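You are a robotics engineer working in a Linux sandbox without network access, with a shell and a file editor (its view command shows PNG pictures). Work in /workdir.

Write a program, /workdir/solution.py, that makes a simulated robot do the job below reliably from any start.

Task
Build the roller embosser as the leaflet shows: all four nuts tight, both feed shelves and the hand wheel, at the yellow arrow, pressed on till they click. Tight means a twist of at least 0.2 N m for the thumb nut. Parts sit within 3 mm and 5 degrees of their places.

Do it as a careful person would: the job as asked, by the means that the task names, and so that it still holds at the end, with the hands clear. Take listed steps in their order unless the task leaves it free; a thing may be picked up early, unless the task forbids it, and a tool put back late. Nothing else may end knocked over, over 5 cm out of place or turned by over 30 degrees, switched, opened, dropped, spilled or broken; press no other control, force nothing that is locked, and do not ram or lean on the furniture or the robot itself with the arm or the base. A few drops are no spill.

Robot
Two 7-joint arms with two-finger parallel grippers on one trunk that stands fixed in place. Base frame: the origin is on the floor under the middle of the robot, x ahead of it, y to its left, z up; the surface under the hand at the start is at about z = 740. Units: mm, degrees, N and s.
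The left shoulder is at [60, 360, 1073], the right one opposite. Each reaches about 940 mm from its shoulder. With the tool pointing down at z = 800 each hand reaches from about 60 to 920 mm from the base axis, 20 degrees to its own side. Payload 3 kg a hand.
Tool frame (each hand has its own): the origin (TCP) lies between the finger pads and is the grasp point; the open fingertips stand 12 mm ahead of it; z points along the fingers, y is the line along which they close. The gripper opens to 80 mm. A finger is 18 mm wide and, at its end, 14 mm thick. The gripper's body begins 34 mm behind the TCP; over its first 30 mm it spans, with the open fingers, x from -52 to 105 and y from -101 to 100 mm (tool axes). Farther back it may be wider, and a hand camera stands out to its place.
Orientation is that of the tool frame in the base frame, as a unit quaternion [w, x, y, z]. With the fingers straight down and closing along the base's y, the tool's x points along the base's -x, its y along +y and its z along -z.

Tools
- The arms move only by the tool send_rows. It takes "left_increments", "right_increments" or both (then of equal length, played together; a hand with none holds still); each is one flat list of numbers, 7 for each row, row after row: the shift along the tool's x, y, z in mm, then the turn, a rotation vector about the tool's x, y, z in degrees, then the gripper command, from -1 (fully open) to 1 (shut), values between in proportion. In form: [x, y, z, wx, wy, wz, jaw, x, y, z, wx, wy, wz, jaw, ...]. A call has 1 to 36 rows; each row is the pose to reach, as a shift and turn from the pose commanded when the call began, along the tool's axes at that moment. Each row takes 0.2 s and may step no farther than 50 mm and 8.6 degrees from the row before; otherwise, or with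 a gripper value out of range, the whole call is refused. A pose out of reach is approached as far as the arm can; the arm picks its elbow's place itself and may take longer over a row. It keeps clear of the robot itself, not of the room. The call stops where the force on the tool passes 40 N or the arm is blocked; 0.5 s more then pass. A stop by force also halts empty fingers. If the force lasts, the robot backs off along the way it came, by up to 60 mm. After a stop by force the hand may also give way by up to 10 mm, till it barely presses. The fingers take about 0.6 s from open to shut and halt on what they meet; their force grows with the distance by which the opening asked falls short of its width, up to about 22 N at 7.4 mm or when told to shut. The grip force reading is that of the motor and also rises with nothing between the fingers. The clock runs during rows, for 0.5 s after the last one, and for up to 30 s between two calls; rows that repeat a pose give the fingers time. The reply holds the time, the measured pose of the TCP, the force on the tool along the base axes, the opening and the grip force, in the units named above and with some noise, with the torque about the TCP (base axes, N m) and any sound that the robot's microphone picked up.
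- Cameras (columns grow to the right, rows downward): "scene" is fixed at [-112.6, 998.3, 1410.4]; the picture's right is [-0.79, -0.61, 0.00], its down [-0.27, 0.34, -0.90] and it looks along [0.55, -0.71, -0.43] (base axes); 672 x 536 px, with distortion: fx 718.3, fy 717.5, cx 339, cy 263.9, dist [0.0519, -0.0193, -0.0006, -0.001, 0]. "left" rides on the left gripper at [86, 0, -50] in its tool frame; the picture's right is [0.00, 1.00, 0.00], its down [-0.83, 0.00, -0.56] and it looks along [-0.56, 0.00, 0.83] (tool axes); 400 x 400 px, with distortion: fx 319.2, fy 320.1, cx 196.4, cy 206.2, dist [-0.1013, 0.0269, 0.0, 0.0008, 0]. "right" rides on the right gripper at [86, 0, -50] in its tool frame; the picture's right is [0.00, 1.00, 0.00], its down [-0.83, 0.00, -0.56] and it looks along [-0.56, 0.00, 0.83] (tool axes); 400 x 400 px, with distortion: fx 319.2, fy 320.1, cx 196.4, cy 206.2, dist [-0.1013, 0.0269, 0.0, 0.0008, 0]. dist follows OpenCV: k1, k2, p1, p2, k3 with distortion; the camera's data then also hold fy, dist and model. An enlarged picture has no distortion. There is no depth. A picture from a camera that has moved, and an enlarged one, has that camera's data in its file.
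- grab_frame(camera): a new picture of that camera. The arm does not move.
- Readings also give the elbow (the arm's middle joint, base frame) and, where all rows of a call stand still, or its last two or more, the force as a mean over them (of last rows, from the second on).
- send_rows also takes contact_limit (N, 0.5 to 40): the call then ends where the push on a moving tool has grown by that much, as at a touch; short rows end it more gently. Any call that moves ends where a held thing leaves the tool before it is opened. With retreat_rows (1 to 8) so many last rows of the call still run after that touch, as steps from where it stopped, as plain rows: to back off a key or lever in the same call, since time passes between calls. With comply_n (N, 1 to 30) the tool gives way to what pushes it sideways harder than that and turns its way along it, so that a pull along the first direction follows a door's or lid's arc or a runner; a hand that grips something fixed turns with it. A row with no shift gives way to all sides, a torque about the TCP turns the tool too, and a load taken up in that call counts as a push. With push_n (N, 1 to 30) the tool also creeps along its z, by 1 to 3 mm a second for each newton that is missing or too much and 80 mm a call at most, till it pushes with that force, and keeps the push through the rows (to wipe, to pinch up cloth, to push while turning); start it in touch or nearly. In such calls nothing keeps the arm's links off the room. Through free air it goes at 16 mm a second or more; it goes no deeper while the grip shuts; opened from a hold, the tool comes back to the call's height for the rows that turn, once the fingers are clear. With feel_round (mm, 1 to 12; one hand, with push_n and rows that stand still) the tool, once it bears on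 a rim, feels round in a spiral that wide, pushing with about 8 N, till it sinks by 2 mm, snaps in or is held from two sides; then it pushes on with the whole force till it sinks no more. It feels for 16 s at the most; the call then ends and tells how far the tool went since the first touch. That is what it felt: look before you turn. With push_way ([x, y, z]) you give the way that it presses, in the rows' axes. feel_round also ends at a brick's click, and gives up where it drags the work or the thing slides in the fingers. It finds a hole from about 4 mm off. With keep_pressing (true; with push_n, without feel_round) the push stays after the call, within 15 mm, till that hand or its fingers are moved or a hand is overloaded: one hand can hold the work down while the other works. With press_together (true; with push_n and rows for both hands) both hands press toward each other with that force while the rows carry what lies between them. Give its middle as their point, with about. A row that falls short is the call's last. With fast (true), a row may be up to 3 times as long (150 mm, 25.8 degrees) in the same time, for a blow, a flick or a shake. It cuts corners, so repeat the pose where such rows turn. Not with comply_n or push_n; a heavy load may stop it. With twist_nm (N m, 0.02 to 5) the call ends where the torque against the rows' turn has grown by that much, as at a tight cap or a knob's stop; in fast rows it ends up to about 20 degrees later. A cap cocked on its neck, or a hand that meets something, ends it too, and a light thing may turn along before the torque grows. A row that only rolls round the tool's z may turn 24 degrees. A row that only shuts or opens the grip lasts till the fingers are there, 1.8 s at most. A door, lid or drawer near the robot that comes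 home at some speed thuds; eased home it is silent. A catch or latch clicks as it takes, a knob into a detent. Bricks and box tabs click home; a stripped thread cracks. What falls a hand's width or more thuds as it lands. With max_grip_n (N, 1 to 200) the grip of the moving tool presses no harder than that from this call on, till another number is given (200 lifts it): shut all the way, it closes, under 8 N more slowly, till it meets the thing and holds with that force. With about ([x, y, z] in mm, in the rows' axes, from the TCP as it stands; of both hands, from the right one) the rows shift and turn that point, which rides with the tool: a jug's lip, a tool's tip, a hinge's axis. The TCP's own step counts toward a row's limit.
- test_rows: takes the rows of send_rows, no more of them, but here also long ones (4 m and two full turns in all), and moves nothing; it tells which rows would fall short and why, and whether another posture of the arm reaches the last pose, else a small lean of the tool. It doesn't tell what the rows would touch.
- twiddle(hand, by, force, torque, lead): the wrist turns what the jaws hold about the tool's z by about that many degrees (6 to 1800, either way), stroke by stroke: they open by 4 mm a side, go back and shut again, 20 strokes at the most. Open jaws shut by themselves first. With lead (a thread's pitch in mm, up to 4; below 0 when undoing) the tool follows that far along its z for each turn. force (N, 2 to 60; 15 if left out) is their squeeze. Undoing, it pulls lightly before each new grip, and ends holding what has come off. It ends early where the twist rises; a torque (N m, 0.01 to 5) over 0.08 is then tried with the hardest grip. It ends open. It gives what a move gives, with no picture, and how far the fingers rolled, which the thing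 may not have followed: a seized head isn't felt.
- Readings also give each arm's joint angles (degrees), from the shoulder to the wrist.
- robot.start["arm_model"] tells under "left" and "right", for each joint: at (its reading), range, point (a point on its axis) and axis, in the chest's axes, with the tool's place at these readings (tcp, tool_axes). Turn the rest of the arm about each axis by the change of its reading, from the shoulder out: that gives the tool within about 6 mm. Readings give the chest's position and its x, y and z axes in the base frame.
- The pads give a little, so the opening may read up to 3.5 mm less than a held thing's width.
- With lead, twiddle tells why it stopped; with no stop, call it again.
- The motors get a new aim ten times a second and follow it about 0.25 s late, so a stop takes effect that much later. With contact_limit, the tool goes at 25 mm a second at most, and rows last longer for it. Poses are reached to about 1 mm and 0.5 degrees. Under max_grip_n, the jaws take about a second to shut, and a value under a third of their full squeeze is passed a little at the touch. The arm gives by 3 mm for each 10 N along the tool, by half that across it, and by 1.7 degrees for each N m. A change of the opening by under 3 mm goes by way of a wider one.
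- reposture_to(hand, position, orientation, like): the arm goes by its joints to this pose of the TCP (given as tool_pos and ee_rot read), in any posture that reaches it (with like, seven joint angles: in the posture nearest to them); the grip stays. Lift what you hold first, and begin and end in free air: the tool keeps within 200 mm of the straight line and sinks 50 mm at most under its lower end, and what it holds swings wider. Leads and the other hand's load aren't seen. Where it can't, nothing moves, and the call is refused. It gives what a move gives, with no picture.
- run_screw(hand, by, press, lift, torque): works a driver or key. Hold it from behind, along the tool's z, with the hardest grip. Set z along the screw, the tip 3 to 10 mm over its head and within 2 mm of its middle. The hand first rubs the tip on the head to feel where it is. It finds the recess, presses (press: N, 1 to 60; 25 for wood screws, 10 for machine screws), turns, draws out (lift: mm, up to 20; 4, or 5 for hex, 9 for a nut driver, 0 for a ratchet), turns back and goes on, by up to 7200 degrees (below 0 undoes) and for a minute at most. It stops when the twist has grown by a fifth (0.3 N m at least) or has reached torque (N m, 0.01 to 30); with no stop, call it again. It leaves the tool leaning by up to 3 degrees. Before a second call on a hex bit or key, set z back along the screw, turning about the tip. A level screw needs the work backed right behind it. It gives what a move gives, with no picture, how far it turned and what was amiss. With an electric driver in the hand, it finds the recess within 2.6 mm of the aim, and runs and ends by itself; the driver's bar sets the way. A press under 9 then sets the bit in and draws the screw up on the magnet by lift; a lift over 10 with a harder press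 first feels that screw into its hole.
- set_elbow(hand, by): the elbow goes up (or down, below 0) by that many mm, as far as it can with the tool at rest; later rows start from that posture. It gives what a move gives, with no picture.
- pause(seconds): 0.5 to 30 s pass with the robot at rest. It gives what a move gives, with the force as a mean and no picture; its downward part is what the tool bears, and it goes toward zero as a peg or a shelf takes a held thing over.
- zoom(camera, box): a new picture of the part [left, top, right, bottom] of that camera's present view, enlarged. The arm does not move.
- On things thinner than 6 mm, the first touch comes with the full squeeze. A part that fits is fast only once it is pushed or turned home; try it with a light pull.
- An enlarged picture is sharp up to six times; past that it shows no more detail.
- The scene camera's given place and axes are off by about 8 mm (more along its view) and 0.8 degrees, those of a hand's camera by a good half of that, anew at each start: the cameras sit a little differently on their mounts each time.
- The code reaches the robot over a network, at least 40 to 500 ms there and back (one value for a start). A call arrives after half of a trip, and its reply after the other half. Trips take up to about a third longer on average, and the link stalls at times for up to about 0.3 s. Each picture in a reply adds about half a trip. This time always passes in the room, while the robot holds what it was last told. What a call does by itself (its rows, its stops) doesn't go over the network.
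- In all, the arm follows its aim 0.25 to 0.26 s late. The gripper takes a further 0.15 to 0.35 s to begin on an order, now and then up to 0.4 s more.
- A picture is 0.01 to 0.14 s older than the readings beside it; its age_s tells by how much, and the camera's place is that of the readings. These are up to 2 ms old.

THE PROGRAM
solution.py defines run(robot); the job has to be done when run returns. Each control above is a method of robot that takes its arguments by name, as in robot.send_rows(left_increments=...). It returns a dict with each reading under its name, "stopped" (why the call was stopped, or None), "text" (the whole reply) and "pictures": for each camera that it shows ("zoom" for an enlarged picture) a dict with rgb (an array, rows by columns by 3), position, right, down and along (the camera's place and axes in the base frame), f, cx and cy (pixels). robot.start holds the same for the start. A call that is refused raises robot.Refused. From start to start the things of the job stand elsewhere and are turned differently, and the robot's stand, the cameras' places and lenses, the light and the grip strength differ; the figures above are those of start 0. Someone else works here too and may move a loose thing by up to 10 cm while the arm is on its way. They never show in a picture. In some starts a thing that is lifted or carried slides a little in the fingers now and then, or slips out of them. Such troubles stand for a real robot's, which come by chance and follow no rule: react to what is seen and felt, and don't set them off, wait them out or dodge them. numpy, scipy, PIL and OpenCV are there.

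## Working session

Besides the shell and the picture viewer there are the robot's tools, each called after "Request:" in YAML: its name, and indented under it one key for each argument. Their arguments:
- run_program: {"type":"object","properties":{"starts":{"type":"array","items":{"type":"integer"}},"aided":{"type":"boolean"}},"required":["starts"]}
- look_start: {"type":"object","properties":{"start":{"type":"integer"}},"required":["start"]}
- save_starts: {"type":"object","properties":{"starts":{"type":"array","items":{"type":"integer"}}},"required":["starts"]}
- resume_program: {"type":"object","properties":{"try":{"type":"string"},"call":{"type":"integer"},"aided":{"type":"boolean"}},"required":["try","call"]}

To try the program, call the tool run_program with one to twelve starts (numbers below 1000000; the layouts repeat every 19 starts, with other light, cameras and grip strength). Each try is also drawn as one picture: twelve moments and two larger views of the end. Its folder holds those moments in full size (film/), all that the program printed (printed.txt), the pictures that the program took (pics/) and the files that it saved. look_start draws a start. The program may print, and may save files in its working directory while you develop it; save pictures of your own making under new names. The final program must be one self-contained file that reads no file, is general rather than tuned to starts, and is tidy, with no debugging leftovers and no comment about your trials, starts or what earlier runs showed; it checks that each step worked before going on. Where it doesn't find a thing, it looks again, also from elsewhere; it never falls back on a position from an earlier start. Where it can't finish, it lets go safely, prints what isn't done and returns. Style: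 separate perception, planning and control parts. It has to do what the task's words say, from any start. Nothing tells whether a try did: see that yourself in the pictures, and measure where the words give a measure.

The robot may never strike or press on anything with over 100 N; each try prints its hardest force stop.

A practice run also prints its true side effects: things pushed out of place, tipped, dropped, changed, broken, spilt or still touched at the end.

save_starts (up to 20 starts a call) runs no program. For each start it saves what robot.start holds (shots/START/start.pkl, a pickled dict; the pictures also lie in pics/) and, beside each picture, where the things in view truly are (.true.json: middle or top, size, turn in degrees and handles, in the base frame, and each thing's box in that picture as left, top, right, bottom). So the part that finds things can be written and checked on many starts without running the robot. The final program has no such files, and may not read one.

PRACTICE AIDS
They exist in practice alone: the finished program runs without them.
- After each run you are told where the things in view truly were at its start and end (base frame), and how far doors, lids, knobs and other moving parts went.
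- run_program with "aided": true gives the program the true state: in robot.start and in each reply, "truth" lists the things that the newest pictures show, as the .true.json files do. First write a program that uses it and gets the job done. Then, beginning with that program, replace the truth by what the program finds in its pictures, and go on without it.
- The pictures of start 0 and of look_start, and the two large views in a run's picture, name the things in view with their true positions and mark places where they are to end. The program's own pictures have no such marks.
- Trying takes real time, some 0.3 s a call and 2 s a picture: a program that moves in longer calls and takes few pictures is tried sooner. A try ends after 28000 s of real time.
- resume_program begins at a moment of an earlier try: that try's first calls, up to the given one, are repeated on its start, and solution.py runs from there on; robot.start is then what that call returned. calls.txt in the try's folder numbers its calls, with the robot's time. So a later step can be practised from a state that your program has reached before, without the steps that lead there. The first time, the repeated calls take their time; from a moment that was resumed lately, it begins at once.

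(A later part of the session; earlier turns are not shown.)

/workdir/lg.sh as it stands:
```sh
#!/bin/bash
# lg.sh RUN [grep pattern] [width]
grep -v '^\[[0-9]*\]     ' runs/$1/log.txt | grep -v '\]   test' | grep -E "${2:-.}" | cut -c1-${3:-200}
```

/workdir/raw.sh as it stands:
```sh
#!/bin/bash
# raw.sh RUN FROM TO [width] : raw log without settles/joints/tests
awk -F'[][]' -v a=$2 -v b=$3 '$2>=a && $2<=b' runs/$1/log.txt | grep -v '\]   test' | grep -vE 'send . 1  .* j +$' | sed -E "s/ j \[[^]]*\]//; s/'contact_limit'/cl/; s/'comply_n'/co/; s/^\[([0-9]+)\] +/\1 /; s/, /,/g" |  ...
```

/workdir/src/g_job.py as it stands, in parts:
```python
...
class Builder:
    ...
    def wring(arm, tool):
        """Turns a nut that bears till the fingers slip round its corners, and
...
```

Request:
run_program:
  starts: [38,39,40,41,42,43,44,45,46,47,48,50]
  aided: true

```text
start 38: the program ran to its end; ended at 2149 s after 958 calls; force stops 0; side effects: none; picture: runs/025_start38/film.png
truly, at the start (base frame, mm): embosser base middle [580.0, -56.0, 800.0], turned -95.0 degrees; black foot block middle [695.0, 396.0, 758.0], turned 147.0 degrees; white bearing block middle [677.0, 197.0, 763.0], turned 25.0 degrees; red pressure block middle [816.0, 287.0, 746.0], turned 2.0 degrees; black foot block middle [610.0, 154.0, 766.0], turned -28.0 degrees; white bearing block middle [611.0, 430.0, 755.0], turned -155.0 degrees; red pressure block middle [622.0, 318.0, 754.0], turned 107.0 degrees; grey rubber roller middle [465.0, -317.0, 767.0], turned -177.0 degrees; pink star roller middle [530.0, -325.0, 767.0], turned -177.0 degrees; bridge plate middle [706.0, -335.0, 762.0], turned 84.0 degrees; cream feed shelf middle [464.0, 359.0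, 777.0], turned 142.0 degrees; cream feed shelf middle [430.0, 87.0, 777.0], turned -66.0 degrees; thumb nut middle [748.0, 115.0, 751.0], turned -107.0 degrees; thumb nut middle [747.0, 28.0, 748.0], turned 144.0 degrees; thumb nut middle [621.0, 77.0, 752.0], turned 116.0 degrees; thumb nut middle [522.0, 107.0, 756.0], turned 19.0 degrees
truly, at the end (base frame, mm): embosser base middle [577.0, -58.0, 800.0], turned -95.0 degrees; black foot block middle [570.0, -137.0, 776.0], turned -95.0 degrees; white bearing block middle [583.0, 23.0, 809.0], turned 85.0 degrees; red pressure block middle [570.0, -138.0, 830.0], turned 85.0 degrees; black foot block middle [584.0, 22.0, 776.0], turned 85.0 degrees; white bearing block middle [570.0, -138.0, 809.0], turned -95.0 degrees; red pressure block middle [584.0, 22.0, 830.0], turned 85.0 degrees; grey rubber roller middle [577.0, -58.0, 788.0], turned 175.0 degrees; pink star roller middle [576.0, -70.0, 819.0], turned 175.0 degrees; bridge plate middle [577.0, -57.0, 850.0], turned 85.0 degrees; cream feed shelf middle [620.0, -62.0, 783.0], turned 85.0 degrees; cream feed shelf middle [534.0, -54.0, 783.0], turned 85.0 degrees; thumb nut middle [610.0, 20.0, 852.0], turned 88.0 degrees; thumb nut middle [595.0, -140.0, 852.0], turned 66.0 degrees; thumb nut middle [558.0, 24.0, 852.0], turned 26.0 degrees; thumb nut middle [544.0, -135.0, 852.0], turned -7.0 degrees
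266 black foot block: it has been moved
1386 thumb nut: setting it down elsewhere for a better grip
1705 thumb nut: it is not where it was seen
1730 thumb nut: setting it down elsewhere for a better grip
1802 thumb nut: setting it down elsewhere for a better grip
Traceback (most recent call last):
  File "solution.py", line 2463, in run
    try: _run(_Robot(robot))
         ~~~~^^^^^^^^^^^^^^^
  File "solution.py", line 2372, in run
    builder.build()
    ~~~~~~~~~~~~~^^
  File "solution.py", line 1985, in build
    self.persist(NAMES[kind], self.tighten, pose(seat))
    ~~~~~~~~~~~~^^^^^^^^^^^^^^^^^^^^^^^^^^^^^^^^^^^^^^^
  File "solution.py", line 2473, in _persist
    if mode == 1 and a == ("wheel",):
                     ^^^^^^^^^^^^^^^
ValueError: The truth value of an array with more than one element is ambiguous. Use a.any() or a.all()
 | 2149s sim, 4149s real, 120 pics

start 39: the program ran to its end; ended at 1064 s after 662 calls; force stops 0; side effects: em table1 on the floor; picture: runs/025_start39/film.png
truly, at the start (base frame, mm): embosser base middle [536.0, 10.0, 800.0], turned -89.0 degrees; black foot block middle [683.0, 375.0, 766.0], turned -173.0 degrees; white bearing block middle [602.0, 442.0, 755.0], turned -127.0 degrees; red pressure block middle [379.0, 444.0, 746.0], turned -144.0 degrees; black foot block middle [681.0, -52.0, 758.0], turned 177.0 degrees; white bearing block middle [755.0, 250.0, 755.0], turned 120.0 degrees; red pressure block middle [517.0, 375.0, 754.0], turned -141.0 degrees; grey rubber roller middle [409.0, -263.0, 767.0], turned -180.0 degrees; pink star roller middle [474.0, -274.0, 767.0], turned -180.0 degrees; bridge plate middle [705.0, -337.0, 760.0], turned -92.0 degrees; cream feed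 shelf middle [364.0, 346.0, 773.0], turned 83.0 degrees; cream feed shelf middle [394.0, -52.0, 773.0], turned -120.0 degrees; thumb nut middle [668.0, 292.0, 756.0], turned 120.0 degrees; thumb nut middle [615.0, 190.0, 756.0], turned 79.0 degrees; thumb nut middle [539.0, 295.0, 756.0], turned -90.0 degrees; thumb nut middle [498.0, 147.0, 756.0], turned -76.0 degrees
truly, at the end (base frame, mm): embosser base middle [536.0, 10.0, 800.0], turned -89.0 degrees; black foot block middle [534.0, 91.0, 776.0], turned -89.0 degrees; white bearing block middle [533.0, 91.0, 809.0], turned -89.0 degrees; red pressure block middle [379.0, 444.0, 746.0], turned -144.0 degrees; black foot block middle [537.0, -69.0, 776.0], turned 91.0 degrees; white bearing block middle [537.0, -70.0, 809.0], turned 91.0 degrees; red pressure block middle [517.0, 375.0, 754.0], turned -141.0 degrees; grey rubber roller middle [536.0, 10.0, 788.0], turned -179.0 degrees; pink star roller middle [535.0, -1.0, 819.0], turned -179.0 degrees; bridge plate middle [705.0, -337.0, 760.0], turned -92.0 degrees; cream feed shelf middle [579.0, 11.0, 783.0], turned 91.0 degrees; thumb nut middle [668.0, 292.0, 756.0], turned 120.0 degrees; thumb nut middle [615.0, 190.0, 756.0], turned 80.0 degrees; thumb nut middle [539.0, 295.0, 756.0], turned -89.0 degrees; thumb nut middle [498.0, 147.0, 756.0], turned -76.0 degrees; black hand wheel middle [550.0, -262.0, 775.0], turned -180.0 degrees
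447 white bearing block: setting it down elsewhere for a better grip
769 feed shelf: it slipped out of the fingers
1064 Not finished: no further feed shelf was found. Still to fit: 1 x feed shelf, 2 x red pressure block, 1 x bridge plate, 4 x thumb nut, 1 x hand wh | 1064s sim, 2031s real, 104 pics

start 40: the program ran to its end; ended at 2159 s after 895 calls; force stops 0; side effects: none; picture: runs/025_start40/film.png
truly, at the start (base frame, mm): embosser base middle [490.0, 0.0, 800.0], turned -90.0 degrees; black foot block middle [295.0, 344.0, 758.0], turned 173.0 degrees; white bearing block middle [629.0, 307.0, 763.0], turned -18.0 degrees; red pressure block middle [648.0, 19.0, 746.0], turned -35.0 degrees; black foot block middle [363.0, 117.0, 763.0], turned 51.0 degrees; white bearing block middle [537.0, 188.0, 763.0], turned -16.0 degrees; red pressure block middle [608.0, 428.0, 746.0], turned 115.0 degrees; grey rubber roller middle [356.0, -294.0, 767.0], turned -177.0 degrees; pink star roller middle [422.0, -302.0, 767.0], turned -177.0 degrees; bridge plate middle [592.0, -235.0, 762.0], turned -93.0 degrees; cream feed shelf middle [377.0, 323.0, 781.0], turned -90.0 degrees; cream feed shelf middle [481.0, 386.0, 777.0], turned 106.0 degrees; thumb nut middle [712.0, 294.0, 748.0], turned -22.0 degrees; thumb nut middle [650.0, 160.0, 749.0], turned -114.0 degrees; thumb nut middle [610.0, 228.0, 756.0], turned -116.0 degrees; thumb nut middle [442.0, 175.0, 756.0], turned 90.0 degrees
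truly, at the end (base frame, mm): embosser base middle [488.0, -1.0, 800.0], turned -91.0 degrees; black foot block middle [487.0, -81.0, 776.0], turned 89.0 degrees; white bearing block middle [489.0, 80.0, 809.0], turned 89.0 degrees; red pressure block middle [486.0, -81.0, 830.0], turned 89.0 degrees; black foot block middle [488.0, 80.0, 776.0], turned 89.0 degrees; white bearing block middle [486.0, -81.0, 809.0], turned -91.0 degrees; red pressure block middle [489.0, 80.0, 830.0], turned 89.0 degrees; grey rubber roller middle [487.0, -2.0, 788.0], turned 180.0 degrees; pink star roller middle [487.0, -12.0, 819.0], turned 179.0 degrees; bridge plate middle [488.0, 0.0, 850.0], turned -91.0 degrees; cream feed shelf middle [445.0, 0.0, 783.0], turned -91.0 degrees; cream feed shelf middle [531.0, -1.0, 783.0], turned 89.0 degrees; thumb nut middle [512.0, -81.0, 852.0], turned -99.0 degrees; thumb nut middle [463.0, 79.0, 852.0], turned 149.0 degrees; thumb nut middle [460.0, -80.0, 852.0], turned -157.0 degrees; thumb nut middle [515.0, 79.0, 852.0], turned 108.0 degrees
201 black foot block: setting it down elsewhere for a better grip
661 feed shelf: it has been moved
914 red pressure block: setting it down elsewhere for a better grip
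Traceback (most recent call last):
  File "solution.py", line 2463, in run
    try: _run(_Robot(robot))
         ~~~~^^^^^^^^^^^^^^^
  File "solution.py", line 2372, in run
    builder.build()
    ~~~~~~~~~~~~~^^
  File "solution.py", line 1985, in build
    self.persist(NAMES[kind], self.tighten, pose(seat))
    ~~~~~~~~~~~~^^^^^^^^^^^^^^^^^^^^^^^^^^^^^^^^^^^^^^^
  File "solution.py", line 2473, in _persist
    if mode == 1 and a == ("wheel",):
                     ^^^^^^^^^^^^^^^
ValueError: The truth value of an array with more than one element is ambiguous. Use a.any() or a.all()
 | 2159s sim, 4074s real, 112 pics

start 41: the program ran to its end; ended at 2126 s after 923 calls; force stops 0; side effects: none; picture: runs/025_start41/film.png
truly, at the start (base frame, mm): embosser base middle [441.0, -209.0, 800.0], turned -90.0 degrees; black foot block middle [494.0, 184.0, 766.0], turned -90.0 degrees; white bearing block middle [301.0, -140.0, 755.0], turned -145.0 degrees; red pressure block middle [665.0, 83.0, 746.0], turned -83.0 degrees; black foot block middle [489.0, 94.0, 766.0], turned -81.0 degrees; white bearing block middle [447.0, -40.0, 763.0], turned 151.0 degrees; red pressure block middle [320.0, 128.0, 754.0], turned 121.0 degrees; grey rubber roller middle [311.0, -460.0, 767.0], turned -180.0 degrees; pink star roller middle [376.0, -471.0, 767.0], turned -180.0 degrees; bridge plate middle [550.0, -485.0, 762.0], turned 80.0 degrees; cream feed shelf middle [302.0, 261.0, 773.0], turned -30.0 degrees; cream feed shelf middle [286.0, 16.0, 781.0], turned 96.0 degrees; thumb nut middle [607.0, -144.0, 748.0], turned 112.0 degrees; thumb nut middle [580.0, -231.0, 748.0], turned 109.0 degrees; thumb nut middle [533.0, -30.0, 756.0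], turned -177.0 degrees; thumb nut middle [392.0, -25.0, 756.0], turned 90.0 degrees
truly, at the end (base frame, mm): embosser base middle [438.0, -210.0, 800.0], turned -91.0 degrees; black foot block middle [436.0, -290.0, 776.0], turned 89.0 degrees; white bearing block middle [437.0, -290.0, 809.0], turned 89.0 degrees; red pressure block middle [437.0, -290.0, 830.0], turned 89.0 degrees; black foot block middle [438.0, -129.0, 776.0], turned 89.0 degrees; white bearing block middle [439.0, -129.0, 809.0], turned 89.0 degrees; red pressure block middle [438.0, -129.0, 830.0], turned 89.0 degrees; grey rubber roller middle [437.0, -209.0, 788.0], turned -1.0 degrees; pink star roller middle [438.0, -221.0, 819.0], turned 179.0 degrees; bridge plate middle [438.0, -210.0, 850.0], turned 89.0 degrees; cream feed shelf middle [481.0, -211.0, 783.0], turned -91.0 degrees; cream feed shelf middle [395.0, -209.0, 783.0], turned 89.0 degrees; thumb nut middle [411.0, -289.0, 852.0], turned 22.0 degrees; thumb nut middle [413.0, -129.0, 852.0], turned 61.0 degrees; thumb nut middle [463.0, -290.0, 852.0], turned 134.0 degrees; thumb nut middle [465.0, -130.0, 852.0], turned 97.0 degrees
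434 white bearing block: it slipped out of the fingers
Traceback (most recent call last):
  File "solution.py", line 2463, in run
    try: _run(_Robot(robot))
         ~~~~^^^^^^^^^^^^^^^
  File "solution.py", line 2372, in run
    builder.build()
    ~~~~~~~~~~~~~^^
  File "solution.py", line 1985, in build
    self.persist(NAMES[kind], self.tighten, pose(seat))
    ~~~~~~~~~~~~^^^^^^^^^^^^^^^^^^^^^^^^^^^^^^^^^^^^^^^
  File "solution.py", line 2471, in _persist
    if mode == 0 and a == ("white",) and not self.scene.free_seats("white"):
                     ^^^^^^^^^^^^^^^
ValueError: The truth value of an array with more than one element is ambiguous. Use a.any() or a.all()
 | 2126s sim, 4115s real, 114 pics

start 42: the program did not end by itself; ended at 146 s after 117 calls; force stops 0; side effects: none; picture: runs/025_start42/film.png
truly, at the start (base frame, mm): embosser base middle [490.0, -100.0, 800.0], turned -90.0 degrees; black foot block middle [722.0, 293.0, 758.0], turned -78.0 degrees; white bearing block middle [553.0, 344.0, 755.0], turned 2.0 degrees; red pressure block middle [602.0, 238.0, 754.0], turned 97.0 degrees; black foot block middle [637.0, -20.0, 758.0], turned -150.0 degrees; white bearing block middle [392.0, 54.0, 763.0], turned -23.0 degrees; red pressure block middle [460.0, 211.0, 754.0], turned -170.0 degrees; grey rubber roller middle [360.0, -364.0, 767.0], turned 177.0 degrees; pink star roller middle [425.0, -379.0, 767.0], turned 177.0 degrees; bridge plate middle [593.0, -377.0, 762.0], turned -93.0 degrees; cream feed shelf middle [384.0, 375.0, 773.0], turned -18.0 degrees; cream feed shelf middle [362.0, 156.0, 781.0], turned -85.0 degrees; thumb nut middle [689.0, 211.0, 748.0], turned -64.0 degrees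; thumb nut middle [620.0, 134.0, 756.0], turned -25.0 degrees; thumb nut middle [579.0, 78.0, 756.0], turned -24.0 degrees; thumb nut middle [442.0, 75.0, 756.0], turned 90.0 degrees
truly, at the end (base frame, mm): embosser base middle [490.0, -100.0, 800.0], turned -90.0 degrees; black foot block middle [722.0, 293.0, 758.0], turned -78.0 degrees; white bearing block middle [553.0, 344.0, 755.0], turned 2.0 degrees; red pressure block middle [602.0, 238.0, 754.0], turned 97.0 degrees; black foot block middle [637.0, -20.0, 758.0], turned -150.0 degrees; white bearing block middle [392.0, 54.0, 763.0], turned -23.0 degrees; red pressure block middle [460.0, 211.0, 754.0], turned -170.0 degrees; grey rubber roller middle [360.0, -364.0, 767.0], turned 177.0 degrees; pink star roller middle [425.0, -379.0, 767.0], turned 177.0 degrees; bridge plate middle [593.0, -377.0, 762.0], turned -93.0 degrees; cream feed shelf middle [384.0, 375.0, 773.0], turned -18.0 degrees; cream feed shelf middle [362.0, 156.0, 781.0], turned -85.0 degrees; thumb nut middle [689.0, 211.0, 748.0], turned -64.0 degrees; thumb nut middle [620.0, 134.0, 756.0], turned -25.0 degrees; thumb nut middle [579.0, 78.0, 756.0], turned -24.0 degrees; thumb nut middle [442.0, 75.0, 756.0], turned 90.0 degrees

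start 43: the program ran to its end; ended at 2134 s after 858 calls; force stops 0; side effects: none; picture: runs/025_start43/film.png
truly, at the start (base frame, mm): embosser base middle [490.0, -100.0, 800.0], turned -90.0 degrees; black foot block middle [703.0, 295.0, 758.0], turned -126.0 degrees; white bearing block middle [745.0, 181.0, 755.0], turned -151.0 degrees; red pressure block middle [506.0, 334.0, 746.0], turned -134.0 degrees; black foot block middle [625.0, 13.0, 758.0], turned -96.0 degrees; white bearing block middle [361.0, -98.0, 755.0], turned -175.0 degrees; red pressure block middle [483.0, 255.0, 754.0], turned -90.0 degrees; grey rubber roller middle [362.0, -403.0, 767.0], turned -172.0 degrees; pink star roller middle [428.0, -406.0, 767.0], turned -172.0 degrees; bridge plate middle [592.0, -371.0, 762.0], turned -82.0 degrees; cream feed shelf middle [335.0, 228.0, 777.0], turned 154.0 degrees; cream feed shelf middle [342.0, 51.0, 773.0], turned 131.0 degrees; thumb nut middle [640.0, -44.0, 748.0], turned -109.0 degrees; thumb nut middle [584.0, 107.0, 756.0], turned -40.0 degrees; thumb nut middle [480.0, 90.0, 756.0], turned -103.0 degrees; thumb nut middle [444.0, 41.0, 756.0], turned 56.0 degrees
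truly, at the end (base frame, mm): embosser base middle [488.0, -101.0, 800.0], turned -91.0 degrees; black foot block middle [486.0, -182.0, 776.0], turned 89.0 degrees; white bearing block middle [486.0, -181.0, 809.0], turned 89.0 degrees; red pressure block middle [490.0, -20.0, 830.0], turned -91.0 degrees; black foot block middle [490.0, -20.0, 776.0], turned -91.0 degrees; white bearing block middle [491.0, -20.0, 809.0], turned -92.0 degrees; red pressure block middle [486.0, -181.0, 830.0], turned 89.0 degrees; grey rubber roller middle [488.0, -101.0, 788.0], turned 179.0 degrees; pink star roller middle [488.0, -112.0, 819.0], turned 178.0 degrees; bridge plate middle [488.0, -101.0, 850.0], turned -92.0 degrees; cream feed shelf middle [531.0, -102.0, 783.0], turned 89.0 degrees; cream feed shelf middle [445.0, -100.0, 783.0], turned 89.0 degrees; thumb nut middle [516.0, -22.0, 852.0], turned -88.0 degrees; thumb nut middle [512.0, -181.0, 852.0], turned -104.0 degrees; thumb nut middle [460.0, -180.0, 852.0], turned -104.0 degrees; thumb nut middle [464.0, -20.0, 852.0], turned 37.0 degrees
Traceback (most recent call last):
  File "solution.py", line 2463, in run
    try: _run(_Robot(robot))
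         ~~~~^^^^^^^^^^^^^^^
  File "solution.py", line 2372, in run
    builder.build()
    ~~~~~~~~~~~~~^^
  File "solution.py", line 1985, in build
    self.persist(NAMES[kind], self.tighten, pose(seat))
    ~~~~~~~~~~~~^^^^^^^^^^^^^^^^^^^^^^^^^^^^^^^^^^^^^^^
  File "solution.py", line 2471, in _persist
    if mode == 0 and a == ("white",) and not self.scene.free_seats("white"):
                     ^^^^^^^^^^^^^^^
ValueError: The truth value of an array with more than one element is ambiguous. Use a.any() or a.all()
 | 2134s sim, 3904s real, 106 pics

start 44: the program ran to its end; ended at 2425 s after 892 calls; force stops 0; side effects: none; picture: runs/025_start44/film.png
truly, at the start (base frame, mm): embosser base middle [503.0, -58.0, 800.0], turned 15.0 degrees; black foot block middle [825.0, 250.0, 758.0], turned -167.0 degrees; white bearing block middle [690.0, 250.0, 763.0], turned -90.0 degrees; red pressure block middle [641.0, 96.0, 754.0], turned -5.0 degrees; black foot block middle [708.0, 386.0, 758.0], turned -127.0 degrees; white bearing block middle [605.0, 314.0, 763.0], turned -108.0 degrees; red pressure block middle [574.0, 444.0, 746.0], turned 28.0 degrees; grey rubber roller middle [461.0, -311.0, 767.0], turned 180.0 degrees; pink star roller middle [526.0, -322.0, 767.0], turned 180.0 degrees; bridge plate middle [756.0, -371.0, 761.0], turned -54.0 degrees; cream feed shelf middle [456.0, 277.0, 777.0], turned -177.0 degrees; cream feed shelf middle [433.0, 127.0, 777.0], turned -57.0 degrees; thumb nut middle [726.0, 130.0, 756.0], turned -171.0 degrees; thumb nut middle [695.0, 67.0, 752.0], turned 2.0 degrees; thumb nut middle [598.0, 125.0, 756.0], turned 90.0 degrees; thumb nut middle [542.0, 125.0, 756.0], turned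 90.0 degrees
truly, at the end (base frame, mm): embosser base middle [503.0, -56.0, 800.0], turned 14.0 degrees; black foot block middle [425.0, -76.0, 776.0], turned -166.0 degrees; white bearing block middle [425.0, -77.0, 809.0], turned -166.0 degrees; red pressure block middle [580.0, -37.0, 830.0], turned 14.0 degrees; black foot block middle [581.0, -37.0, 776.0], turned -166.0 degrees; white bearing block middle [581.0, -37.0, 809.0], turned -166.0 degrees; red pressure block middle [425.0, -76.0, 830.0], turned 14.0 degrees; grey rubber roller middle [502.0, -57.0, 788.0], turned 104.0 degrees; pink star roller middle [514.0, -54.0, 819.0], turned -76.0 degrees; bridge plate middle [503.0, -56.0, 850.0], turned -166.0 degrees; cream feed shelf middle [513.0, -98.0, 783.0], turned -166.0 degrees; cream feed shelf middle [492.0, -15.0, 783.0], turned 15.0 degrees; thumb nut middle [574.0, -11.0, 852.0], turned 119.0 degrees; thumb nut middle [419.0, -51.0, 852.0], turned -94.0 degrees; thumb nut middle [432.0, -101.0, 852.0], turned 75.0 degrees; thumb nut middle [587.0, -62.0, 852.0], turned 49.0 degrees
987 red pressure block: it rests on the roller, which is moved aside
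1963 thumb nut: setting it down elsewhere for a better grip
2026 thumb nut: setting it down elsewhere for a better grip
Traceback (most recent call last):
  File "solution.py", line 2463, in run
    try: _run(_Robot(robot))
         ~~~~^^^^^^^^^^^^^^^
  File "solution.py", line 2372, in run
    builder.build()
    ~~~~~~~~~~~~~^^
  File "solution.py", line 1985, in build
    self.persist(NAMES[kind], self.tighten, pose(seat))
    ~~~~~~~~~~~~^^^^^^^^^^^^^^^^^^^^^^^^^^^^^^^^^^^^^^^
  File "solution.py", line 2473, in _persist
    if mode == 1 and a == ("wheel",):
                     ^^^^^^^^^^^^^^^
ValueError: The truth value of an array with more than one element is ambiguous. Use a.any() or a.all()
 | 2424s sim, 4160s real, 111 pics

start 45: the program ran to its end; ended at 2118 s after 956 calls; force stops 0; side effects: none; picture: runs/025_start45/film.png
truly, at the start (base frame, mm): embosser base middle [448.0, -156.0, 800.0], turned -81.0 degrees; black foot block middle [593.0, -101.0, 758.0], turned -111.0 degrees; white bearing block middle [572.0, 175.0, 763.0], turned 140.0 degrees; red pressure block middle [321.0, -85.0, 746.0], turned -15.0 degrees; black foot block middle [296.0, 121.0, 758.0], turned -13.0 degrees; white bearing block middle [695.0, 236.0, 755.0], turned -157.0 degrees; red pressure block middle [595.0, 319.0, 746.0], turned 172.0 degrees; grey rubber roller middle [361.0, -410.0, 767.0], turned -180.0 degrees; pink star roller middle [426.0, -421.0, 767.0], turned -180.0 degrees; bridge plate middle [646.0, -485.0, 762.0], turned 8.0 degrees; cream feed shelf middle [453.0, 156.0, 781.0], turned 153.0 degrees; cream feed shelf middle [387.0, 34.0, 781.0], turned 88.0 degrees; thumb nut middle [674.0, 77.0, 748.0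], turned -70.0 degrees; thumb nut middle [562.0, 94.0, 756.0], turned 36.0 degrees; thumb nut middle [487.0, -5.0, 756.0], turned -151.0 degrees; thumb nut middle [455.0, 62.0, 756.0], turned -162.0 degrees
truly, at the end (base frame, mm): embosser base middle [444.0, -157.0, 800.0], turned -82.0 degrees; black foot block middle [455.0, -237.0, 776.0], turned 98.0 degrees; white bearing block middle [433.0, -77.0, 809.0], turned 98.0 degrees; red pressure block middle [434.0, -77.0, 830.0], turned 98.0 degrees; black foot block middle [433.0, -77.0, 776.0], turned -82.0 degrees; white bearing block middle [455.0, -237.0, 809.0], turned 98.0 degrees; red pressure block middle [455.0, -236.0, 830.0], turned 98.0 degrees; grey rubber roller middle [444.0, -158.0, 788.0], turned -172.0 degrees; pink star roller middle [446.0, -169.0, 819.0], turned -172.0 degrees; bridge plate middle [445.0, -156.0, 850.0], turned 98.0 degrees; cream feed shelf middle [402.0, -163.0, 783.0], turned 97.0 degrees; cream feed shelf middle [487.0, -151.0, 783.0], turned -82.0 degrees; thumb nut middle [481.0, -233.0, 852.0], turned -164.0 degrees; thumb nut middle [408.0, -81.0, 852.0], turned 24.0 degrees; thumb nut middle [429.0, -240.0, 852.0], turned 175.0 degrees; thumb nut middle [459.0, -74.0, 852.0], turned 177.0 degrees
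794 red pressure block: it rests on the roller, which is moved aside
852 red pressure block: setting it down elsewhere for a better grip
Traceback (most recent call last):
  File "solution.py", line 2463, in run
    try: _run(_Robot(robot))
         ~~~~^^^^^^^^^^^^^^^
  File "solution.py", line 2372, in run
    builder.build()
    ~~~~~~~~~~~~~^^
  File "solution.py", line 1985, in build
    self.persist(NAMES[kind], self.tighten, pose(seat))
    ~~~~~~~~~~~~^^^^^^^^^^^^^^^^^^^^^^^^^^^^^^^^^^^^^^^
  File "solution.py", line 2475, in _persist
    if mode == 2 and a == ("red",) and not self.scene.free_seats("red"):
                     ^^^^^^^^^^^^^
ValueError: The truth value of an array with more than one element is ambiguous. Use a.any() or a.all()
 | 2118s sim, 4145s real, 110 pics

start 46: the program ran to its end; ended at 1911 s after 850 calls; force stops 0; side effects: none; picture: runs/025_start46/film.png
truly, at the start (base frame, mm): embosser base middle [585.0, 14.0, 800.0], turned -89.0 degrees; black foot block middle [595.0, 249.0, 766.0], turned 79.0 degrees; white bearing block middle [681.0, 452.0, 755.0], turned 120.0 degrees; red pressure block middle [839.0, 331.0, 746.0], turned 80.0 degrees; black foot block middle [720.0, 247.0, 766.0], turned 13.0 degrees; white bearing block middle [730.0, 29.0, 755.0], turned 49.0 degrees; red pressure block middle [815.0, 246.0, 746.0], turned 35.0 degrees; grey rubber roller middle [459.0, -311.0, 767.0], turned -174.0 degrees; pink star roller middle [525.0, -315.0, 767.0], turned -174.0 degrees; bridge plate middle [690.0, -285.0, 762.0], turned -84.0 degrees; cream feed shelf middle [447.0, 386.0, 773.0], turned 28.0 degrees; cream feed shelf middle [583.0, 347.0, 781.0], turned 171.0 degrees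; thumb nut middle [698.0, 162.0, 756.0], turned 112.0 degrees; thumb nut middle [648.0, 194.0, 756.0], turned -97.0 degrees; thumb nut middle [568.0, 172.0, 756.0], turned -87.0 degrees; thumb nut middle [504.0, 204.0, 756.0], turned 150.0 degrees
truly, at the end (base frame, mm): embosser base middle [583.0, 13.0, 800.0], turned -90.0 degrees; black foot block middle [583.0, -68.0, 776.0], turned -89.0 degrees; white bearing block middle [581.0, 93.0, 809.0], turned 90.0 degrees; red pressure block middle [584.0, -67.0, 830.0], turned -89.0 degrees; black foot block middle [581.0, 93.0, 776.0], turned 90.0 degrees; white bearing block middle [584.0, -68.0, 809.0], turned 91.0 degrees; red pressure block middle [582.0, 93.0, 830.0], turned 90.0 degrees; grey rubber roller middle [582.0, 12.0, 788.0], turned -179.0 degrees; pink star roller middle [583.0, 1.0, 819.0], turned -179.0 degrees; bridge plate middle [583.0, 13.0, 850.0], turned -89.0 degrees; cream feed shelf middle [540.0, 12.0, 783.0], turned -89.0 degrees; cream feed shelf middle [626.0, 13.0, 783.0], turned -90.0 degrees; thumb nut middle [557.0, -68.0, 852.0], turned 109.0 degrees; thumb nut middle [608.0, 93.0, 852.0], turned -102.0 degrees; thumb nut middle [609.0, -67.0, 852.0], turned -148.0 degrees; thumb nut middle [556.0, 92.0, 852.0], turned 155.0 degrees
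Traceback (most recent call last):
  File "solution.py", line 2463, in run
    try: _run(_Robot(robot))
         ~~~~^^^^^^^^^^^^^^^
  File "solution.py", line 2372, in run
    builder.build()
    ~~~~~~~~~~~~~^^
  File "solution.py", line 1985, in build
    self.persist(NAMES[kind], self.tighten, pose(seat))
    ~~~~~~~~~~~~^^^^^^^^^^^^^^^^^^^^^^^^^^^^^^^^^^^^^^^
  File "solution.py", line 2473, in _persist
    if mode == 1 and a == ("wheel",):
                     ^^^^^^^^^^^^^^^
ValueError: The truth value of an array with more than one element is ambiguous. Use a.any() or a.all()
 | 1911s sim, 3995s real, 100 pics

start 47: the program ran to its end; ended at 3406 s after 1416 calls; force stops 0; side effects: none; picture: runs/025_start47/film.png
truly, at the start (base frame, mm): embosser base middle [440.0, 0.0, 800.0], turned -90.0 degrees; black foot block middle [481.0, 357.0, 766.0], turned 140.0 degrees; white bearing block middle [255.0, 401.0, 755.0], turned -173.0 degrees; red pressure block middle [313.0, -43.0, 746.0], turned -12.0 degrees; black foot block middle [440.0, 225.0, 766.0], turned -106.0 degrees; white bearing block middle [588.0, -24.0, 755.0], turned 5.0 degrees; red pressure block middle [345.0, 440.0, 746.0], turned -95.0 degrees; grey rubber roller middle [313.0, -273.0, 767.0], turned 170.0 degrees; pink star roller middle [375.0, -295.0, 767.0], turned 170.0 degrees; bridge plate middle [542.0, -313.0, 762.0], turned -100.0 degrees; cream feed shelf middle [469.0, 441.0, 773.0], turned 5.0 degrees; cream feed shelf middle [280.0, 198.0, 777.0], turned -130.0 degrees; thumb nut middle [554.0, 194.0, 756.0], turned 126.0 degrees; thumb nut middle [476.0, 116.0, 752.0], turned 2.0 degrees; thumb nut middle [448.0, 175.0, 756.0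], turned 90.0 degrees; thumb nut middle [324.0, 94.0, 748.0], turned 52.0 degrees
truly, at the end (base frame, mm): embosser base middle [438.0, -6.0, 800.0], turned -92.0 degrees; black foot block middle [435.0, -86.0, 776.0], turned 88.0 degrees; white bearing block middle [441.0, 75.0, 809.0], turned -92.0 degrees; red pressure block middle [435.0, -86.0, 830.0], turned 88.0 degrees; black foot block middle [441.0, 75.0, 776.0], turned -92.0 degrees; white bearing block middle [435.0, -86.0, 809.0], turned -92.0 degrees; red pressure block middle [441.0, 75.0, 830.0], turned -92.0 degrees; grey rubber roller middle [439.0, -6.0, 788.0], turned 178.0 degrees; pink star roller middle [438.0, -17.0, 819.0], turned 178.0 degrees; bridge plate middle [438.0, -6.0, 850.0], turned -92.0 degrees; cream feed shelf middle [481.0, -7.0, 783.0], turned -92.0 degrees; cream feed shelf middle [395.0, -4.0, 783.0], turned 88.0 degrees; thumb nut middle [409.0, -84.0, 852.0], turned 109.0 degrees; thumb nut middle [461.0, -87.0, 852.0], turned 93.0 degrees; thumb nut middle [467.0, 73.0, 852.0], turned 56.0 degrees; thumb nut middle [415.0, 75.0, 852.0], turned -64.0 degrees
2632 thumb nut: setting it down elsewhere for a better grip
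2701 thumb nut: setting it down elsewhere for a better grip
2761 thumb nut: setting it down elsewhere for a better grip
2813 thumb nut: it slipped out of the fingers
3145 thumb nut: it isn't tight yet
3233 thumb nut: it isn't tight yet
3320 thumb nut: it isn't tight yet
Traceback (most recent call last):
  File "solution.py", line 2463, in run
    try: _run(_Robot(robot))
         ~~~~^^^^^^^^^^^^^^^
  File "solution.py", line 2372, in run
    builder.build()
    ~~~~~~~~~~~~~^^
  File "solution.py", line 1985, in build
    self.persist(NAMES[kind], self.tighten, pose(seat))
    ~~~~~~~~~~~~^^^^^^^^^^^^^^^^^^^^^^^^^^^^^^^^^^^^^^^
  File "solution.py", line 2471, in _persist
    if mode == 0 and a == ("white",) and not self.scene.free_seats("white"):
                     ^^^^^^^^^^^^^^^
ValueError: The truth value of an array with more than one element is ambiguous. Use a.any() or a.all()
 | 3405s sim, 5930s real, 155 pics

start 48: the program ran to its end; ended at 833 s after 497 calls; force stops 0; side effects: none; picture: runs/025_start48/film.png
truly, at the start (base frame, mm): embosser base middle [493.0, -110.0, 800.0], turned 158.0 degrees; black foot block middle [670.0, -114.0, 758.0], turned -9.0 degrees; white bearing block middle [725.0, 171.0, 759.0], turned 84.0 degrees; red pressure block middle [510.0, 367.0, 746.0], turned -122.0 degrees; black foot block middle [710.0, 311.0, 758.0], turned 93.0 degrees; white bearing block middle [594.0, 251.0, 763.0], turned -114.0 degrees; red pressure block middle [414.0, 183.0, 754.0], turned -105.0 degrees; grey rubber roller middle [407.0, -369.0, 767.0], turned 175.0 degrees; pink star roller middle [471.0, -386.0, 767.0], turned 175.0 degrees; bridge plate middle [648.0, -430.0, 762.0], turned -109.0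 degrees; cream feed shelf middle [394.0, 283.0, 777.0], turned -118.0 degrees; cream feed shelf middle [400.0, 83.0, 777.0], turned -149.0 degrees; thumb nut middle [650.0, 140.0, 756.0], turned 120.0 degrees; thumb nut middle [631.0, 27.0, 751.0], turned -177.0 degrees; thumb nut middle [548.0, 75.0, 756.0], turned 90.0 degrees; thumb nut middle [503.0, 50.0, 756.0], turned 43.0 degrees
truly, at the end (base frame, mm): embosser base middle [493.0, -110.0, 800.0], turned 158.0 degrees; black foot block middle [567.0, -141.0, 776.0], turned -22.0 degrees; white bearing block middle [774.0, 132.0, 755.0], turned 69.0 degrees; red pressure block middle [510.0, 367.0, 746.0], turned -122.0 degrees; black foot block middle [418.0, -79.0, 776.0], turned -22.0 degrees; white bearing block middle [418.0, -79.0, 809.0], turned 158.0 degrees; red pressure block middle [414.0, 183.0, 754.0], turned -105.0 degrees; grey rubber roller middle [493.0, -110.0, 788.0], turned -113.0 degrees; pink star roller middle [471.0, -386.0, 767.0], turned 175.0 degrees; bridge plate middle [648.0, -430.0, 762.0], turned -109.0 degrees; cream feed shelf middle [394.0, 283.0, 777.0], turned -118.0 degrees; cream feed shelf middle [400.0, 83.0, 777.0], turned -149.0 degrees; thumb nut middle [650.0, 140.0, 756.0], turned 120.0 degrees; thumb nut middle [631.0, 27.0, 751.0], turned -177.0 degrees; thumb nut middle [548.0, 75.0, 756.0], turned 90.0 degrees; thumb nut middle [503.0, 50.0, 756.0], turned 43.0 degrees
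664 white bearing block: the fingers can't get at it
688 white bearing block: the fingers can't get at it
714 white bearing block: the fingers can't get at it
742 white bearing block: the fingers can't get at it
767 white bearing block: the fingers can't get at it
792 white bearing block: the fingers can't get at it
817 white bearing block: the fingers can't get at it
833 Not finished: white bearing block: it did not work in 12 attempts. Still to fit: 1 x white bearing block, 1 x pink roller, 2 x feed shelf, 2 x red | 833s sim, 1752s real, 77 pics

start 50: the program ran to its end; ended at 2372 s after 1031 calls; force stops 0; side effects: none; picture: runs/025_start50/film.png
truly, at the start (base frame, mm): embosser base middle [581.0, -40.0, 800.0], turned -88.0 degrees; black foot block middle [657.0, 299.0, 766.0], turned -15.0 degrees; white bearing block middle [404.0, 201.0, 755.0], turned -164.0 degrees; red pressure block middle [514.0, 153.0, 754.0], turned -164.0 degrees; black foot block middle [724.0, 423.0, 758.0], turned 46.0 degrees; white bearing block middle [482.0, 390.0, 755.0], turned 62.0 degrees; red pressure block middle [430.0, 46.0, 746.0], turned -86.0 degrees; grey rubber roller middle [465.0, -307.0, 767.0], turned 172.0 degrees; pink star roller middle [528.0, -327.0, 767.0], turned 172.0 degrees; bridge plate middle [695.0, -338.0, 762.0], turned -98.0 degrees; cream feed shelf middle [837.0, 221.0, 773.0], turned -16.0 degrees; cream feed shelf middle [432.0, -82.0, 773.0], turned -57.0 degrees; thumb nut middle [754.0, 92.0, 752.0], turned 90.0 degrees; thumb nut middle [665.0, 135.0, 756.0], turned 140.0 degrees; thumb nut middle [595.0, 160.0, 756.0], turned -149.0 degrees; thumb nut middle [572.0, 225.0, 756.0], turned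 54.0 degrees
truly, at the end (base frame, mm): embosser base middle [577.0, -40.0, 800.0], turned -88.0 degrees; black foot block middle [574.0, 40.0, 776.0], turned 92.0 degrees; white bearing block middle [579.0, -121.0, 809.0], turned 92.0 degrees; red pressure block middle [575.0, 40.0, 830.0], turned -88.0 degrees; black foot block middle [579.0, -121.0, 776.0], turned 92.0 degrees; white bearing block middle [574.0, 40.0, 809.0], turned 92.0 degrees; red pressure block middle [579.0, -121.0, 830.0], turned -88.0 degrees; grey rubber roller middle [576.0, -43.0, 788.0], turned -178.0 degrees; pink star roller middle [577.0, -52.0, 819.0], turned -178.0 degrees; bridge plate middle [577.0, -40.0, 850.0], turned -88.0 degrees; cream feed shelf middle [620.0, -39.0, 783.0], turned 92.0 degrees; cream feed shelf middle [534.0, -41.0, 783.0], turned -88.0 degrees; thumb nut middle [601.0, 41.0, 852.0], turned -88.0 degrees; thumb nut middle [606.0, -119.0, 852.0], turned 82.0 degrees; thumb nut middle [549.0, 39.0, 852.0], turned -158.0 degrees; thumb nut middle [554.0, -121.0, 852.0], turned 18.0 degrees
306 black foot block: it has been moved
1375 thumb nut: it slipped out of the fingers
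1945 thumb nut: setting it down elsewhere for a better grip
2003 thumb nut: setting it down elsewhere for a better grip
Traceback (most recent call last):
  File "solution.py", line 2463, in run
    try: _run(_Robot(robot))
         ~~~~^^^^^^^^^^^^^^^
  File "solution.py", line 2372, in run
    builder.build()
    ~~~~~~~~~~~~~^^
  File "solution.py", line 1985, in build
    self.persist(NAMES[kind], self.tighten, pose(seat))
    ~~~~~~~~~~~~^^^^^^^^^^^^^^^^^^^^^^^^^^^^^^^^^^^^^^^
  File "solution.py", line 2471, in _persist
    if mode == 0 and a == ("white",) and not self.scene.free_seats("white"):
                     ^^^^^^^^^^^^^^^
ValueError: The truth value of an array with more than one element is ambiguous. Use a.any() or a.all()
 | 2372s sim, 4240s real, 120 pics
```

```bash
cd /workdir
head -22 tmp/mem.txt | awk '{print $1,$3,$4,$8,$9}' | tr '\n' ';'; pkill -f 'seq 200'; echo; tail -3 runs/025_start42/log.txt | cut -c1-200; cat runs/025_start42/printed.txt | tail -5; ./lg.sh 025_start48 . 260 | awk -F'[][]' '$2>=330 && $2<=670' | grep -v 'BASE' | cut -c1-210
```

```text
01:53 3991 435 3555 1;01:54 3991 393 3598 1;01:55 3991 652 3339 9;01:56 3991 1479 2512 25;01:56 3991 2101 1890 25;01:57 3991 2544 1447 25;01:58 3991 3085 905 25;01:59 3991 3272 718 25;02:00 3991 3333 658 25;02:00 3991 3558 433 25;02:01 3991 3869 122 25;02:07 3991 3731 260 24;02:08 3991 3867 124 23;02:09 3991 3926 65 23;02:10 3991 3743 248 23;02:10 3991 3744 247 23;02:11 3991 3749 241 23;02:12 3991 3758 233 23;02:13 3991 3753 238 23;02:13 3991 3758 233 23;02:14 3991 3766 224 23;02:15 3991 3761 230 23;
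[146] CAL 8 [490.2, -99.7, 740.0] y-90.1 t0.0 0.73 TRUE[490.0, -100.0, 800.0] y-90.0 t0 ['[3.1, -1.1, -2.6][0.1, 0.2, 0.0]', '[-3.3, -0.9, -5.8][0.3, -0.3, 0.5]']
[146] CAL 14 [490.2, -99.8, 739.9] y-90.0 t0.0 0.72 TRUE[490.0, -100.0, 800.0] y-90.0 t0 ['[-3.8, -1.6, -5.9][0.2, -0.2, 0.3]', '[2.7, -1.7, -2.3][-0.0, 0.2, -0.1]']
[146] FIND 51s {'leaflet': 1, 'board': 2} [1, 2, 3, 4, 5, 6, 7, 8, 9, 10] board 0.67 [485, -371, 744] t0; board 0.65 [484, 160, 744] t0; leaflet 0.54 [723, -88, 741] t0
[345] SEAT black [37] 0.64 [0.3, -0.3, -0.4][0.2, 0.9, -0.2] [566.3, -139.3, 775.3] y157.6 t0.9 TRUE[566.0, -140.0, 776.0] y-22.0 t0
[345] PRINT black foot block: fitted
[362] FIND 1s {'grey': 1} [38, 39] grey 0.70 [407, -368, 766] t0
[362] AGAIN grey 2s [38, 39] 0.70 [406.8, -368.2, 766.0] y84.7 t0.1 d[1.3, -0.4, -3.8][0.5, -0.0, 0.1] TRUE[407.0, -369.0, 767.0] y175.0 t90
[362] PLAN 1s grey arm-1 w30/48 lean 0>0 to [492.4, -109.4, 788.2] y157.8 t0.0 grasp[-0.0, 0.0, 1.0]
[371] CONF 40 [0.1, 0.1, 0.1][0.0, -0.1, -0.1] TRUE[407.0, -369.0, 767.0] y175.0 t90
[386] HELD grey 41 0.76 [-0.6, -0.3, -0.4][0.0, -0.1, 0.1] [492.3, -108.8, 825.0] y157.7 t0.4 TRUE[494.0, -110.0, 825.0] y-115.0 t90
[420] SEAT grey [42] 0.71 [-1.5, 0.2, -0.3][0.0, -0.3, -0.3] [494.0, -109.9, 787.9] y157.4 t0.4 TRUE[493.0, -110.0, 788.0] y-113.0 t90
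[420] PRINT grey roller: fitted
[437] AGAIN white 0s [43, 44] 0.73 [594.3, 251.1, 762.9] y65.8 t0.4 d[0.1, 0.1, -0.1][-0.4, 0.2, 0.1] TRUE[594.0, 251.0, 763.0] y-114.0 t0
[437] PLAN 0s white arm1 w20/38 lean 0>0 to [418.6, -78.9, 808.8] y157.8 t0.0 grasp[0.0, 0.0, 7.0]
[446] CONF 45 [-0.0, -0.1, 0.1][0.3, -0.2, 0.1] TRUE[594.0, 251.0, 763.0] y-114.0 t0
[458] HELD white 46 0.84 [0.8, 0.1, -0.1][0.0, 0.3, -0.0] [419.1, -78.7, 891.5] y158.0 t0.1 TRUE[419.0, -79.0, 891.0] y158.0 t0
[472] SEAT white [47] 0.68 [0.6, -0.8, 1.2][-0.7, -0.1, -0.1] [418.7, -77.9, 810.0] y157.8 t0.7 TRUE[418.0, -79.0, 809.0] y158.0 t0
[472] PRINT white bearing block: fitted
[488] AGAIN white 0s [48, 49] 0.79 [725.3, 170.7, 758.9] y84.4 t6.4 d[-0.7, -0.1, 0.0][0.5, 0.2, -0.2] TRUE[725.0, 171.0, 759.0] y84.0 t6
[488] PLAN 1s white arm1 w20/38 lean 1>5 to [567.1, -139.3, 808.6] y157.8 t0.0 grasp[0.0, -14.3, 7.0]
[498] CONF 50 None TRUE[774.0, 132.0, 755.0] y69.0 t0
[517] FIND 4s {'white': 1} [51, 52, 53] white 0.65 [774, 132, 755] t1
[517] PRINT white bearing block: it has been moved
[537] AGAIN white 0s [54, 55] 0.69 [774.0, 131.7, 755.6] y69.3 t0.1 d[-0.3, -0.3, 0.9][0.5, -0.0, 0.0] TRUE[774.0, 132.0, 755.0] y69.0 t0
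[537] PLAN 1s None
[537] PLAN 4s None
[560] AGAIN white 0s [56, 57] 0.71 [774.4, 131.7, 754.8] y69.4 t0.2 d[0.4, -0.0, -0.7][0.0, -0.1, 0.1] TRUE[774.0, 132.0, 755.0] y69.0 t0
[560] PLAN 1s None
[560] PLAN 4s None
[560] PRINT white bearing block: the fingers can't get at it
[585] AGAIN white 0s [58, 59] 0.69 [774.5, 131.7, 754.9] y69.4 t0.2 d[0.1, 0.0, 0.1][-0.0, 0.0, -0.1] TRUE[774.0, 132.0, 755.0] y69.0 t0
[585] PLAN 1s None
[585] PLAN 3s None
[585] PRINT white bearing block: the fingers can't get at it
[610] AGAIN white 0s [60, 61] 0.70 [774.5, 131.6, 755.0] y69.4 t0.2 d[0.0, -0.1, 0.1][-0.0, 0.0, 0.0] TRUE[774.0, 132.0, 755.0] y69.0 t0
[610] PLAN 1s None
[610] PLAN 4s None
[610] PRINT white bearing block: the fingers can't get at it
[637] AGAIN white 0s [62, 63] 0.68 [774.3, 131.6, 755.0] y69.4 t0.2 d[-0.2, 0.0, 0.0][0.0, 0.0, -0.0] TRUE[774.0, 132.0, 755.0] y69.0 t0
[637] PLAN 1s None
[637] PLAN 4s None
[637] PRINT white bearing block: the fingers can't get at it
[664] AGAIN white 0s [64, 65] 0.69 [774.6, 131.6, 754.6] y69.4 t0.2 d[0.3, -0.0, -0.3][0.0, -0.1, 0.0] TRUE[774.0, 132.0, 755.0] y69.0 t0
[664] PLAN 1s None
[664] PLAN 4s None
[664] PRINT white bearing block: the fingers can't get at it
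```

```bash
cd /workdir && ./lg.sh 025_start39 . 260 | awk -F'[][]' '$2>=690 && $2<=900' | grep -v 'BASE' | cut -c1-210; ./raw.sh 025_start39 725 750
```

```text
[691] SEAT shelf [62, 63, 64] 0.53 [-0.0, -0.2, -0.6][-1.2, -0.0, 0.0] [577.8, 11.3, 782.0] y-88.6 t1.2 TRUE[579.0, 11.0, 783.0] y91.0 t0
[691] PRINT feed shelf: fitted
[716] AGAIN shelf 0s [65, 66] 0.62 [363.9, 346.1, 772.1] y83.5 t0.5 d[-0.4, -0.3, 0.0][-0.6, 0.0, -0.0] TRUE[364.0, 346.0, 773.0] y83.0 t0
[723] PLAN 8s shelf arm-1 w6/24 lean 1>0 to [492.1, 9.2, 782.7] y-88.7 t0.0 grasp[46.0, -15.0, 35.0]
[737] CONF 67 [-0.3, -0.5, -0.3][0.0, 0.8, -0.2] TRUE[364.0, 346.0, 773.0] y83.0 t0
[769] FIND 10s {'shelf': 1} [68, 69, 70] 
[769] PRINT feed shelf: it slipped out of the fingers
[824] SEAT shelf [73, 74, 75] 0.0 [1.2, -0.3, -0.2][-1.3, -0.1, -0.3] [492.4, 8.6, 782.8] y-89.0 t1.3 TRUE[579.0, 11.0, 783.0] y91.0 t0
[874] FIND 31s {'shelf': 1, 'red': 2, 'bridge': 1, 'nut': 4, 'wheel': 1} [76, 77, 78, 79, 80, 81, 82, 83, 84, 85] bridge 0.72 [703, -337, 747] t7; red 0.84 [517, 375, 754] t0; red 0.76 [379, 445, 746] t5; wheel
730 send r 21  [356.5,219.4,906.9] F [-0.1,-0.5,-0.2] w 24.3   
731 send r 2  [349.9,300.6,889.3] F [-0.5,-0.8,0.2] w 24.3   
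734 send r 5 {cl: 10} [349.4,301.1,849.4] F [-0.3,-1.2,1.2] w 24.3   
736 send r 3 {cl: 10} [345.2,302.6,851.8] F [-0.2,-1.2,0.0] w 24.3   
737 CONF 67 [-0.3,-0.5,-0.3][0.0,0.8,-0.2] TRUE[364.0,346.0,773.0] y83.0 t0
741 send r 6 {cl: 6} [344.8,301.0,806.7] F [0.6,-0.7,0.1] w 24.3   
744 send r 3 {cl: 14.0} [344.9,301.9,818.8] F [0.4,0.7,-0.6] w 5.4   
746 send r 21  [343.9,300.3,940.8] F [0.8,-1.1,0.9] w 0.1  STOP row 8: the held thing left the tool heard: thud,thud
747 send r 3  [343.8,300.8,939.9] F [1.4,1.4,-0.7] w 24.0   
```

```bash
cd /workdir && cat exp/rec.py | head -50; ./lg.sh 025_start48 'FIND' 200 | head -1; ls runs/025_start39/film | head -20
```

```text
import sys,pickle,glob,re,functools; sys.path.insert(0,'/workdir/src'); sys.path.insert(0,'/workdir/exp')
from g_job import *
from sheet import sheet
from PIL import Image
class Run:
    def __init__(s,name):
        s.dir=glob.glob(f'/workdir/runs/{name}')[0]; s.R=[]
        with open(s.dir+'/rec.pkl','rb') as f:
            while True:
                try: s.R.append(pickle.load(f))
                except Exception: break
        s.files=sorted((f for f in glob.glob(s.dir+'/pics/*.png') if not f.split('/')[-1].startswith('000_')),key=lambda f:int(f.split('/')[-1].split('_')[0]))
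        s.meta={r['n']:r for r in s.R if r['tag']=='pic'}; s.cams={}
        for r in s.tag('cal')[-1:]:
            for k,(e,c) in r['cams'].items(): s.cams[k]=Camera(); s.cams[k].error,s.cams[k].cast=e,c
    def tag(s,*t): return [r for r in s.R if r['tag'] in t]
    @functools.cache
    def pic(s,n):
        m=s.meta[n]; p=Picture(dict(m['meta'],rgb=np.array(Image.open(s.files[n-1]).convert('RGB'))),s.cams.get(m['cam'],Camera()),m['opening']); p.n=n; p.truth=m['truth']; return p
    def pics(s,r): return [s.pic(n) for n in r['pics']]
def T(l): return [Thing(*x) for x in l]
def crop(p,th,size=130,out=330,blinds=(),text='',dots=True):
    u,d=p.project(th.middle[None]); u=u[0]; r=size/2*p.focal[0]/d[0]; z=out/2/r
    M=np.array([[z,0,out/2-z*u[0]],[0,z,out/2-z*u[1]]]); im=cv2.warpAffine(p.rgb,M,(out,out),flags=cv2.INTER_CUBIC); im=np.clip(im*(170/max(60,np.percentile(im,90))),0,255).astype(np.uint8)
    m=Match(p,th.shape,th.place,.6,blinds)
    if m.count and dots:
        for q,w in zip(p.project(apply(th.place,m.local))[0],m.agreement()): cv2.circle(im,tuple(int(round(x*8)) for x in M@np.r_[q,1]),7,(0,255,0) if w>.4 else (255,0,0),-1,cv2.LINE_AA,3)
    cv2.putText(im,f'{text}#{p.n} {th.kind} {th.score:.2f} {angle(th.place[:3,2],EZ):.0f}',(3,14),0,.5,(255,255,0),1); return im
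def scene_of(run):
    sc=Scene(); sc.base=run.tag('cal')[-1]['base']; f=run.tag('find'); sc.furniture=T(f[0]['found']); sc.loose=T(f[1]['found']); sc.cradles=[t for t in sc.loose if t.kind in('grey','pink','wheel')]; return sc
[136] FIND 55s {'leaflet': 1, 'board': 2} [1, 2, 3, 4, 5, 6, 7, 8, 9, 10] board 0.70 [535, 160, 744] t0; board 0.58 [530, -380, 744] t0; leaflet 0.54 [746, -101, 740] t0
00_0s.png
01_35s.png
02_81s.png
03_107s.png
04_179s.png
05_252s.png
06_356s.png
07_501s.png
08_691s.png
09_809s.png
10_954s.png
11_1064s.png
```

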